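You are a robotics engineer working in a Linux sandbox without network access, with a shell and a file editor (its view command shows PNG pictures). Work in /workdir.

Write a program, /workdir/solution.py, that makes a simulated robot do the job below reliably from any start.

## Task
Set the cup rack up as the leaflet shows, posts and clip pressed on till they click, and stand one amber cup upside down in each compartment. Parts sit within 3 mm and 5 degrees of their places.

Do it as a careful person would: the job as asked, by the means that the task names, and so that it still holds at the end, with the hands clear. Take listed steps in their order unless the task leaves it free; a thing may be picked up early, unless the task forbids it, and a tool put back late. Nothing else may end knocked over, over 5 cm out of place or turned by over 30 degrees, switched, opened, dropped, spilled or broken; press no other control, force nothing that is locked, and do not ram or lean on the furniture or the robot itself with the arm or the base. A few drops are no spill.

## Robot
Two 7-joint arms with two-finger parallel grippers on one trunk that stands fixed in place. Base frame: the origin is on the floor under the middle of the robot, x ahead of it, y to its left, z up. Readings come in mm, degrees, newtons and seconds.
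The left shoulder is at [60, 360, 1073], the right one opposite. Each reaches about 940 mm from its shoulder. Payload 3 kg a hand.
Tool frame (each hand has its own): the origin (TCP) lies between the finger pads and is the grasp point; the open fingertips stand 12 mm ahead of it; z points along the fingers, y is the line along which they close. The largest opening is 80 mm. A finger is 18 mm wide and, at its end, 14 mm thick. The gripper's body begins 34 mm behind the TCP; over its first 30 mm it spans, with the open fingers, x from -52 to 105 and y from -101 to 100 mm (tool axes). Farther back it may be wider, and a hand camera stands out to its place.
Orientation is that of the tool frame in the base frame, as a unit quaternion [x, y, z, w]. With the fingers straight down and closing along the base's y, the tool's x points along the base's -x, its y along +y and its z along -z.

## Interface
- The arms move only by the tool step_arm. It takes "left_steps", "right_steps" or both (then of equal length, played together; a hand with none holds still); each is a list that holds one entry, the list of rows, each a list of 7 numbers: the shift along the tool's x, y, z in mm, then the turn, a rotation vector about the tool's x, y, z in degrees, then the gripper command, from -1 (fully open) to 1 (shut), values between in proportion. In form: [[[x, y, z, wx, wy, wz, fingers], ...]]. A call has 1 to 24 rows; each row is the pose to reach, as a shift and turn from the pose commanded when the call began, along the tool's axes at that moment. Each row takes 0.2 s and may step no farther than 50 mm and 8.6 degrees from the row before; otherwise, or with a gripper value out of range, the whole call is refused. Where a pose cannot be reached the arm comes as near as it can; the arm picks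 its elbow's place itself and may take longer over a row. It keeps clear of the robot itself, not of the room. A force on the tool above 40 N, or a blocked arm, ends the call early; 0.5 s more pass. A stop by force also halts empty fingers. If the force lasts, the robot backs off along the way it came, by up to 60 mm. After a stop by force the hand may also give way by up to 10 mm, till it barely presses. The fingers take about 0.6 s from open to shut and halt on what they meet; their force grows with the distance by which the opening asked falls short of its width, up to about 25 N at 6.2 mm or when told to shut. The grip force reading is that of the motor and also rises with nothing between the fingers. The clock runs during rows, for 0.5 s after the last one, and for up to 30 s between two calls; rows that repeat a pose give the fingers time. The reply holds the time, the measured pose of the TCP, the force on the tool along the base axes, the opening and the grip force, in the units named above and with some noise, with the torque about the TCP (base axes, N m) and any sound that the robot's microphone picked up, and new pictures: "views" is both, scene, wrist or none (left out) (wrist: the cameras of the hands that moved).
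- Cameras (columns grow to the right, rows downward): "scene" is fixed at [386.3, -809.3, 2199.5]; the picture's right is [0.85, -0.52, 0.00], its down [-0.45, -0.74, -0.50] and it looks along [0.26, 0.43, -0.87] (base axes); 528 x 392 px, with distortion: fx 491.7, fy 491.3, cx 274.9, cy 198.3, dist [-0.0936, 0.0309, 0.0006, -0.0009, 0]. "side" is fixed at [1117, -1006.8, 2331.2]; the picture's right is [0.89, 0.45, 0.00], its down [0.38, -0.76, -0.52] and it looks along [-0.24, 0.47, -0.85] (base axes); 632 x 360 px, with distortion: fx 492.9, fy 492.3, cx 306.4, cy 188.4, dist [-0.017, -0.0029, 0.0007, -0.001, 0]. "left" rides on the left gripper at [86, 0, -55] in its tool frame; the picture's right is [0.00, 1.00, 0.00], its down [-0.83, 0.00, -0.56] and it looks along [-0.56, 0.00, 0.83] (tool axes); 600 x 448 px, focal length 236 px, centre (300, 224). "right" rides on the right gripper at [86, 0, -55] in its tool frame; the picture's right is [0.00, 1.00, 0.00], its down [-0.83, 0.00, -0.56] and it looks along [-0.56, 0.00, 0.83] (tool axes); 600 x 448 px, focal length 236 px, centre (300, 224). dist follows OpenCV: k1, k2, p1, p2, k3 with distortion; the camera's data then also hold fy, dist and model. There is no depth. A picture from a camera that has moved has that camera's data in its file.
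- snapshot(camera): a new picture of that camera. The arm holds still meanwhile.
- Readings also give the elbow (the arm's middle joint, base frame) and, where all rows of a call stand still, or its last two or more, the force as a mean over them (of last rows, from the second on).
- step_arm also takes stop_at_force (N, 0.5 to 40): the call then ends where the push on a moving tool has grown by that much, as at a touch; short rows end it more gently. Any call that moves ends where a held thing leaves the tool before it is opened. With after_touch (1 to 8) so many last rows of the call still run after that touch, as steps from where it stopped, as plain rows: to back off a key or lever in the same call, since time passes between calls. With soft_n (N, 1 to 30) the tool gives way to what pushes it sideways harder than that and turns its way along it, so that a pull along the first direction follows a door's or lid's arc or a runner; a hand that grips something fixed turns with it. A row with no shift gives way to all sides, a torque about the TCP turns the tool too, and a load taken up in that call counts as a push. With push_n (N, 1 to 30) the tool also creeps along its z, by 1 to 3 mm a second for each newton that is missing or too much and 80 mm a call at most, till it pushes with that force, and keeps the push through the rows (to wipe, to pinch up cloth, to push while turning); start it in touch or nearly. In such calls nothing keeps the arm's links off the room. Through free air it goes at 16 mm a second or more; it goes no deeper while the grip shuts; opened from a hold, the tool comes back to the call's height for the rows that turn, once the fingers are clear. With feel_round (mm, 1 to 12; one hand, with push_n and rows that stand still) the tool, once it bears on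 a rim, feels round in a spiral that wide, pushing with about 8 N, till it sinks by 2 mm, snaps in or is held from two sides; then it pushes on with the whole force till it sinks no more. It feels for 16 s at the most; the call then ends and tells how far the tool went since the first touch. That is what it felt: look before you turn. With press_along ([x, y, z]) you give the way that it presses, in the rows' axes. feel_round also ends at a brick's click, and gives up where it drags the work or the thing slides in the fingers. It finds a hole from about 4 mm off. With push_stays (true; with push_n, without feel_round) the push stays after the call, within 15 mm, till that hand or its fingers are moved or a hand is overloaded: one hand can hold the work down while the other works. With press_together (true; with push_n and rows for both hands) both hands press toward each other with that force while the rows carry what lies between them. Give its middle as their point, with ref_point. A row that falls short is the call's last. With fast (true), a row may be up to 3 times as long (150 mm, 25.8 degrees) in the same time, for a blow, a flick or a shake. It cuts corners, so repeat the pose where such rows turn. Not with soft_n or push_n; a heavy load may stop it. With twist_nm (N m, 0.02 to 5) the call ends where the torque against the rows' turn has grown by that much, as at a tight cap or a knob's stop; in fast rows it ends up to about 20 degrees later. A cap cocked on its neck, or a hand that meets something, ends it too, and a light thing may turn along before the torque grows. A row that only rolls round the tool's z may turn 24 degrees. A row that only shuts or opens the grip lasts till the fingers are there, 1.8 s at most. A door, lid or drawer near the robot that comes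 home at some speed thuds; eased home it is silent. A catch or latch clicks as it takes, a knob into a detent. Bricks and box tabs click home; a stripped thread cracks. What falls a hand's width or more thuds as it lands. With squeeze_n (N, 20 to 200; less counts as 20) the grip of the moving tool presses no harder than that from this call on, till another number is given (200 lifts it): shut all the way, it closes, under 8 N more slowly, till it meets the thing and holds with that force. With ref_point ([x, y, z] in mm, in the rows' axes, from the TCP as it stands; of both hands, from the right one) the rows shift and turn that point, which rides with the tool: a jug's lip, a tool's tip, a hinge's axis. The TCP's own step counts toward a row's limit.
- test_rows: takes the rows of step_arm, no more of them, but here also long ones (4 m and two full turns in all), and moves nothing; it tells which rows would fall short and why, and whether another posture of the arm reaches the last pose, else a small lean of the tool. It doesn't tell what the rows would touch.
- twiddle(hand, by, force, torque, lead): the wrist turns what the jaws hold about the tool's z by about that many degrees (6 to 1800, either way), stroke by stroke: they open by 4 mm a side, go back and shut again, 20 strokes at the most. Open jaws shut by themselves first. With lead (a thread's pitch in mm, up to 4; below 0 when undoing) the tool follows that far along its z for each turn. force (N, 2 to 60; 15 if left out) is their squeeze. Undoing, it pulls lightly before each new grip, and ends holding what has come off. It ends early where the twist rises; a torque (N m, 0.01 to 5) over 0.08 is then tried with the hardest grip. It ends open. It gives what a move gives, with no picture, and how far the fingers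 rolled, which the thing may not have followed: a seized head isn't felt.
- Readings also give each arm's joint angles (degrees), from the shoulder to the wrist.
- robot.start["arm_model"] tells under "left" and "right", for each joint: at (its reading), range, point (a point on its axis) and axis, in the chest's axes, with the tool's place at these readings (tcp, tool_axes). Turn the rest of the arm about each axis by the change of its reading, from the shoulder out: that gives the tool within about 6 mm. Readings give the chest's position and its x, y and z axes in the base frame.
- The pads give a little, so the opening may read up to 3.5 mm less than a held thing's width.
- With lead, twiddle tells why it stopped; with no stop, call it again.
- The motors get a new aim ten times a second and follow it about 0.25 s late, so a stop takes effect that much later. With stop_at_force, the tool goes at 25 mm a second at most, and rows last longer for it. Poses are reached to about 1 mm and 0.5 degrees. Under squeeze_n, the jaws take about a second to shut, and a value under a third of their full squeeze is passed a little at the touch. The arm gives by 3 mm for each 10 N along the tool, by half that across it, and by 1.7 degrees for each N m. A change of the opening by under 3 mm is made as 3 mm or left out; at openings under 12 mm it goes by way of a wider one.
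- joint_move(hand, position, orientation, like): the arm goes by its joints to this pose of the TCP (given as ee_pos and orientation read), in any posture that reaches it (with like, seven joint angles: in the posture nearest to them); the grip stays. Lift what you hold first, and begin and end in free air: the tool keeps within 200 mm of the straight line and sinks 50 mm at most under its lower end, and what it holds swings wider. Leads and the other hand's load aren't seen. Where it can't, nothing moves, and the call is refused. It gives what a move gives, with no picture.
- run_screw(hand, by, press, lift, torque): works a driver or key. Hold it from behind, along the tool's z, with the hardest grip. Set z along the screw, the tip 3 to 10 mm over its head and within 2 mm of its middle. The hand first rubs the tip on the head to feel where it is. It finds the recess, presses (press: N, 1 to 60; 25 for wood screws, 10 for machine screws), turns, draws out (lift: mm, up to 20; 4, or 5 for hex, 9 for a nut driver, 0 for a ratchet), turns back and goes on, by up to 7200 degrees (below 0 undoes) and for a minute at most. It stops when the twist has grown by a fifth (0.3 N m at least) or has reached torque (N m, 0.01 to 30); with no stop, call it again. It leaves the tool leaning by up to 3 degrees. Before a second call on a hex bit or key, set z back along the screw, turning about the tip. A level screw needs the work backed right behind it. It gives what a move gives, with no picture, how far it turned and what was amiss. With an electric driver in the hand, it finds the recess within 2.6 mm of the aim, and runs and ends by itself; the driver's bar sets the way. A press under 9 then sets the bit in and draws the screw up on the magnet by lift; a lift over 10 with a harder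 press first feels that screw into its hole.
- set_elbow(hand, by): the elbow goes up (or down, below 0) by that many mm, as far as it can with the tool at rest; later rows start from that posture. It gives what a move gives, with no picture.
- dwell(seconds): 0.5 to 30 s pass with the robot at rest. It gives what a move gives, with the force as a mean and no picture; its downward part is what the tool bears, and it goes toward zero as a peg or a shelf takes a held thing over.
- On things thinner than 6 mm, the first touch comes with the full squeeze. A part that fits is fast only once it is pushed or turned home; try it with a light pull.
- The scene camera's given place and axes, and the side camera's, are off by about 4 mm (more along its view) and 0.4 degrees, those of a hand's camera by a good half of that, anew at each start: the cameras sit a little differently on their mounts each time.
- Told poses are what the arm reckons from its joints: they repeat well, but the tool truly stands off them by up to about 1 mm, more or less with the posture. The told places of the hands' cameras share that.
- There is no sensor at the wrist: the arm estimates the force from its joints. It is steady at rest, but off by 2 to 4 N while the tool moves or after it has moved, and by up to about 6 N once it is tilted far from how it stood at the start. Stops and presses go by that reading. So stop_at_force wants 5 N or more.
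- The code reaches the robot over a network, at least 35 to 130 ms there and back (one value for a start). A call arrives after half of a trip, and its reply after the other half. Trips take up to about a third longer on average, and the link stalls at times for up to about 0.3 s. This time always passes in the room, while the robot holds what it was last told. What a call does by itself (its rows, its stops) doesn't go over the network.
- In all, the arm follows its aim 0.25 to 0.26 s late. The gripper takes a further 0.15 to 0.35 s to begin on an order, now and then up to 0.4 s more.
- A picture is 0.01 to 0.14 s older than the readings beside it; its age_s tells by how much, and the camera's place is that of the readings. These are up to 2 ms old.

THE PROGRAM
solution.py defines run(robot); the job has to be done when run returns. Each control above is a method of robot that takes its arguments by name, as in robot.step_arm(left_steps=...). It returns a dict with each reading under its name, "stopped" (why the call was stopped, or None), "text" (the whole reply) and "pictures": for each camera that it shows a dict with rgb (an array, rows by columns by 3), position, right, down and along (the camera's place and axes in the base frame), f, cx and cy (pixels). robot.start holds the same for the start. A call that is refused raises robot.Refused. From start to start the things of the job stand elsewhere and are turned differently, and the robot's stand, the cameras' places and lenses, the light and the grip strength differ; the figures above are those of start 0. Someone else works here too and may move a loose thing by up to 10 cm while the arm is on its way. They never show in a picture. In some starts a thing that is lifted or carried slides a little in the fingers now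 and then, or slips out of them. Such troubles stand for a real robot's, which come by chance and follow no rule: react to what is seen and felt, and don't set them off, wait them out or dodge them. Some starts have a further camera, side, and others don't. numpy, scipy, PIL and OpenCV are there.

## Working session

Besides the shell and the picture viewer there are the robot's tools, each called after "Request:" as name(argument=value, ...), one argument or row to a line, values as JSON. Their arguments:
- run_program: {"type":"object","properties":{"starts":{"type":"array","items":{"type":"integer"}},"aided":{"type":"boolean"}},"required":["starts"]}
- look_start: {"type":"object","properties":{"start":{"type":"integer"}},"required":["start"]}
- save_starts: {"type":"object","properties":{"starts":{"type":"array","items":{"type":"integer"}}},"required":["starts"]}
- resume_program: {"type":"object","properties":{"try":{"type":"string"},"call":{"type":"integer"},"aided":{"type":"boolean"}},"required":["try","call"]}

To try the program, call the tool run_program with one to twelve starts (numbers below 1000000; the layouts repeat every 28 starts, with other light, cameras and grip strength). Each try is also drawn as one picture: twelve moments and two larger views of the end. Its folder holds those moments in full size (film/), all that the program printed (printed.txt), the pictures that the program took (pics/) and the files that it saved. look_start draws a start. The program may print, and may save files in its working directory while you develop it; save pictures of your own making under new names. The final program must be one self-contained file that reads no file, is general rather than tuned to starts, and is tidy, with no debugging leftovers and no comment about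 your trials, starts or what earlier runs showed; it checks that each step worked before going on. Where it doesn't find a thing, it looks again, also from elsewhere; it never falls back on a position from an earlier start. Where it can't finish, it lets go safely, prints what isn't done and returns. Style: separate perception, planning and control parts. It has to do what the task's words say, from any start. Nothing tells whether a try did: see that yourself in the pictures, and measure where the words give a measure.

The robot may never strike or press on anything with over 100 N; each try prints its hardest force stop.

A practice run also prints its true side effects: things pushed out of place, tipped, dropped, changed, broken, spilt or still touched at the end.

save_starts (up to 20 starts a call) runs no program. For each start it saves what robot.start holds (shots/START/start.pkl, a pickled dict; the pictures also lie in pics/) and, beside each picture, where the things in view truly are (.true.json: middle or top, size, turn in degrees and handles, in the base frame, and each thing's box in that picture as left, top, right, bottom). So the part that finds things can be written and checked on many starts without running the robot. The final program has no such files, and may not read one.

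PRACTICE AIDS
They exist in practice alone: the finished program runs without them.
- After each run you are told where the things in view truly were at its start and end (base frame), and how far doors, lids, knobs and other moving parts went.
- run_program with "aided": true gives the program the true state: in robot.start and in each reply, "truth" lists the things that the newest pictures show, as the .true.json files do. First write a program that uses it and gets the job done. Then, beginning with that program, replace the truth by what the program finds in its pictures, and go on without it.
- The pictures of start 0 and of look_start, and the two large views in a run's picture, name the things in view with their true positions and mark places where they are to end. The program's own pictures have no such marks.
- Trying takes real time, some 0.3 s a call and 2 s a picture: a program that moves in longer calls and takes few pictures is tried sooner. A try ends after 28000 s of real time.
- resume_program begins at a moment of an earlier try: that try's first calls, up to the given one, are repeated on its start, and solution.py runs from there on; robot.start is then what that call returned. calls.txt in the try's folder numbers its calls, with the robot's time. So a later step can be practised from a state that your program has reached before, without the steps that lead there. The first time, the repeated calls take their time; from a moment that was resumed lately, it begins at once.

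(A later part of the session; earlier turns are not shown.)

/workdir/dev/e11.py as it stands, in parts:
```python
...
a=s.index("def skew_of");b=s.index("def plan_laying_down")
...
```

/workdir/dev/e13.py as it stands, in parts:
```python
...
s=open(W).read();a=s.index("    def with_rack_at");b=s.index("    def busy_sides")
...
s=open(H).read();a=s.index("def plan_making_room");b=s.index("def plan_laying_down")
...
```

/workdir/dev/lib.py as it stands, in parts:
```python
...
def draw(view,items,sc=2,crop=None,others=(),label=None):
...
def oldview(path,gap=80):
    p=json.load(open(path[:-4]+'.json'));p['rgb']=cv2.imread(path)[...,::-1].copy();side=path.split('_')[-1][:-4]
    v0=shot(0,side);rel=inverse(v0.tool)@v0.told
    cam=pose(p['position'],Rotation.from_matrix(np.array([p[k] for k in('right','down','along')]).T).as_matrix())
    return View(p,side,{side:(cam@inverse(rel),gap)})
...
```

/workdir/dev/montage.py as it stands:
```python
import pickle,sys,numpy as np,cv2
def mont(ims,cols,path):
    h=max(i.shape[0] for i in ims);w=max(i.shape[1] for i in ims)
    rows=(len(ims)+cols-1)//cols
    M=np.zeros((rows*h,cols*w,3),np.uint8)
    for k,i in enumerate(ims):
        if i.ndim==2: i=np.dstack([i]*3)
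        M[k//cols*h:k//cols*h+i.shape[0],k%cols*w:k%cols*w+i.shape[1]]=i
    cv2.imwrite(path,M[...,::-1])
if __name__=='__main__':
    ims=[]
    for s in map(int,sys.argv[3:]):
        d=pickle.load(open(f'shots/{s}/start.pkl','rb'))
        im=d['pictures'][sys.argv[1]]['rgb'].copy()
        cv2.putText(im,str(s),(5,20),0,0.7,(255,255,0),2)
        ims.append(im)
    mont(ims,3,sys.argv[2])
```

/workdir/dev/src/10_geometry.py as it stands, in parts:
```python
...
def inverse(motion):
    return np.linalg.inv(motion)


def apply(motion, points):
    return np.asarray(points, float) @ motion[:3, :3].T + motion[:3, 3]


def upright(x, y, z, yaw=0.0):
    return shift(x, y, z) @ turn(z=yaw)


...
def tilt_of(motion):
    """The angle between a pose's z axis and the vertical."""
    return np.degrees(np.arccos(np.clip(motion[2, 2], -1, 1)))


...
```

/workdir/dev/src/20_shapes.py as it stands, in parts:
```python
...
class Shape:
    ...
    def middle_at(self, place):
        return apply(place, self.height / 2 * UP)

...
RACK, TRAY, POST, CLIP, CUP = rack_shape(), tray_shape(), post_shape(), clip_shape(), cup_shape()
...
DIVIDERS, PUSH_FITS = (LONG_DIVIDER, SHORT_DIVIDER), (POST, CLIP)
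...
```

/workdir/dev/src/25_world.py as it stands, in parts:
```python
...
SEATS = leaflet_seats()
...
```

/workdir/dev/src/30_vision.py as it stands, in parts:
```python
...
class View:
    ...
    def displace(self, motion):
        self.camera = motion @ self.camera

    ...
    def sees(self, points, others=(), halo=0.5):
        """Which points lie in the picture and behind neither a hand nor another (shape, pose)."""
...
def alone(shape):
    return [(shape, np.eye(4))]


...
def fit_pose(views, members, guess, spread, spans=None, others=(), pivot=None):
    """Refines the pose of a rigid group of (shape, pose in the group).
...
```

View /tmp/end0.png

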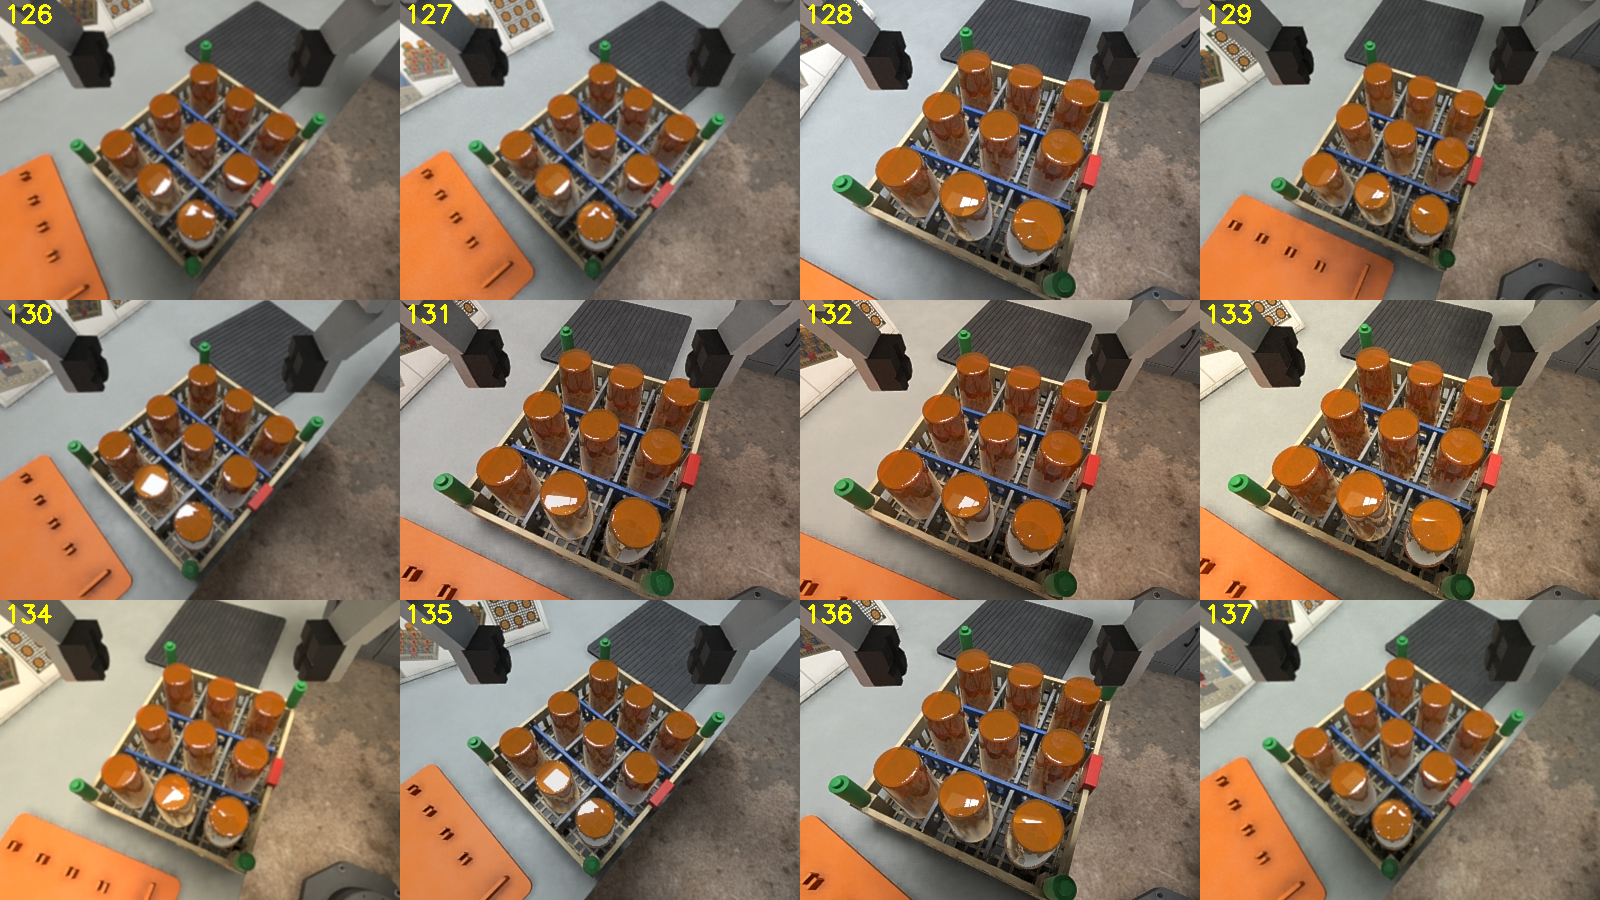

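View /tmp/end1.png

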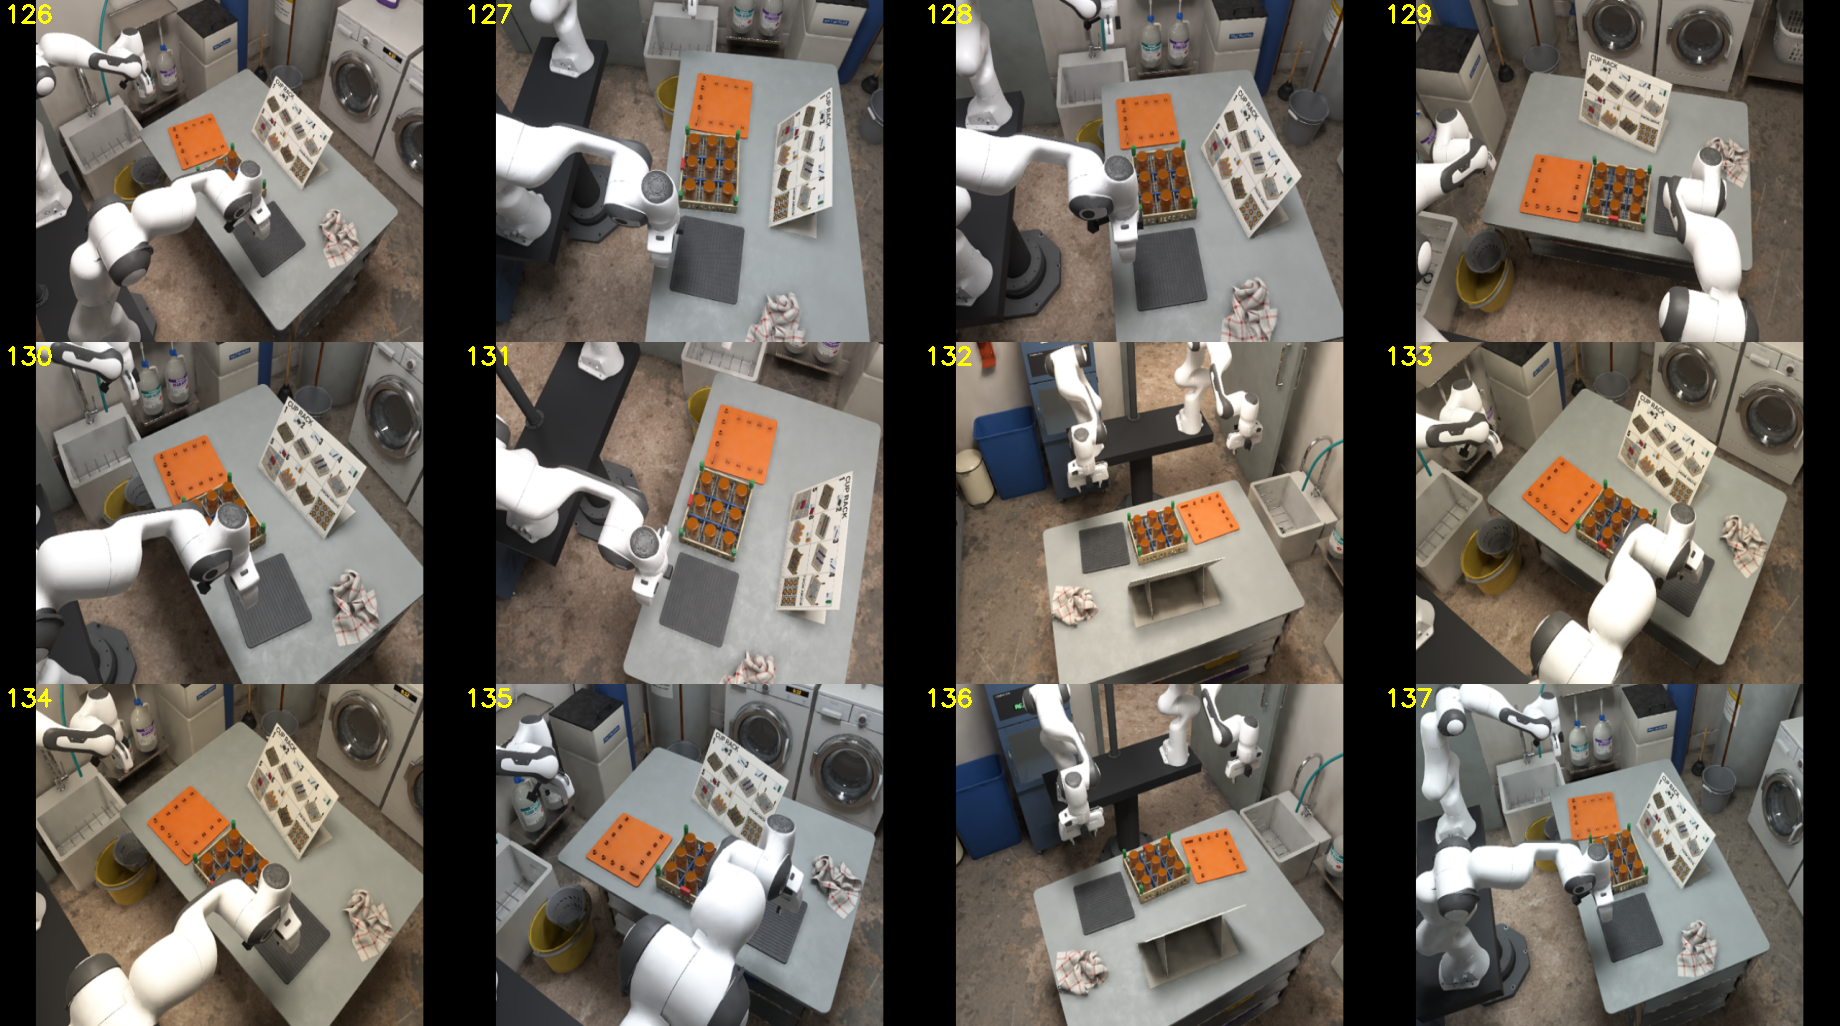

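```bash
cd /workdir/dev; cat > m32c.py <<'EOF'
from lib import *
d='/workdir/runs/032_start127'
fs=sorted(glob.glob(d+'/pics/*_right.png'))
ref=upright(695,-122,740.5);members=alone(RACK)+[(s.shape,s.place) for s in SEATS if s.shape in DIVIDERS]
seat=next(s for s in SEATS if s.name=='far right post');G=ref@seat.place
oth=[(RACK,ref)]+[(t.shape,ref@t.place) for t in SEATS if t is not seat];vs=[]
for f in fs[len(fs)//2:-1]:
    v=oldview(f);v.n=f.split('/')[-1][:3]
    if np.linalg.norm(v.eye-G[:3,3])<330 and v.sees(apply(G,POST.body),oth).mean()>.8:
        P,fit=fit_pose([v],members,ref,(4,4,3,.5,.5,2),(8,8,0,0,0,2),[(s.shape,ref@s.place) for s in SEATS if s.shape not in DIVIDERS])
        if fit.support>.25: v.displace(ref@inverse(P));vs.append(v)
for name,sub in(('all',vs),('even',vs[::2]),('odd',vs[1::2])):
    P,fit=fit_pose(sub,alone(POST),G,(3,3,3,2,2,.01),(5,6,5,0,0,0),oth)
    print(name,len(sub),'views, offset',POST.middle_at(P)-POST.middle_at(G),'tilt %.1f support %.2f'%(tilt_of(P),fit.support))
vs.sort(key=lambda v:np.linalg.norm(v.eye-G[:3,3]))
mont([draw(v,[(POST,G)],4,(POST.middle_at(G),300,340),label=v.n) for v in vs[:4]],4,'/tmp/a.png')
EOF
OMP_NUM_THREADS=1 python3 m32c.py
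```

```text
all 15 views, offset [-0.2   0.04  0.54] tilt 0.6 support 0.53
even 8 views, offset [-0.14  0.03  0.54] tilt 0.7 support 0.62
odd 7 views, offset [-0.26  0.06  0.53] tilt 0.5 support 0.44
```

View /tmp/a.png

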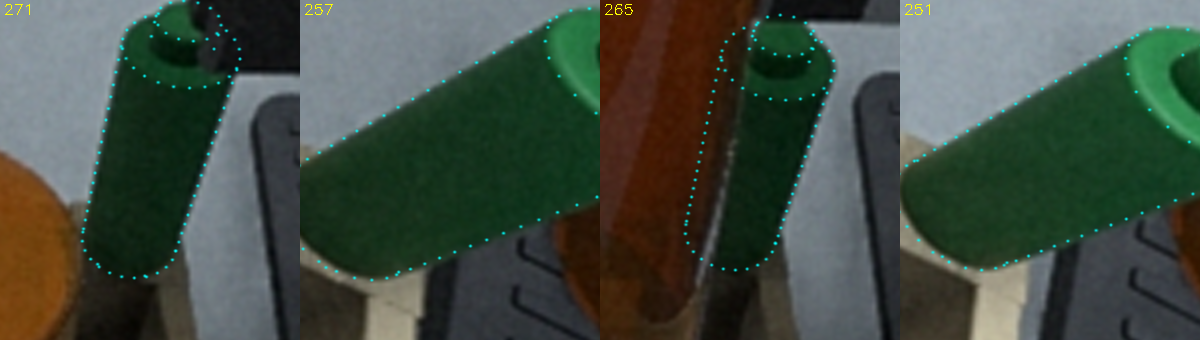

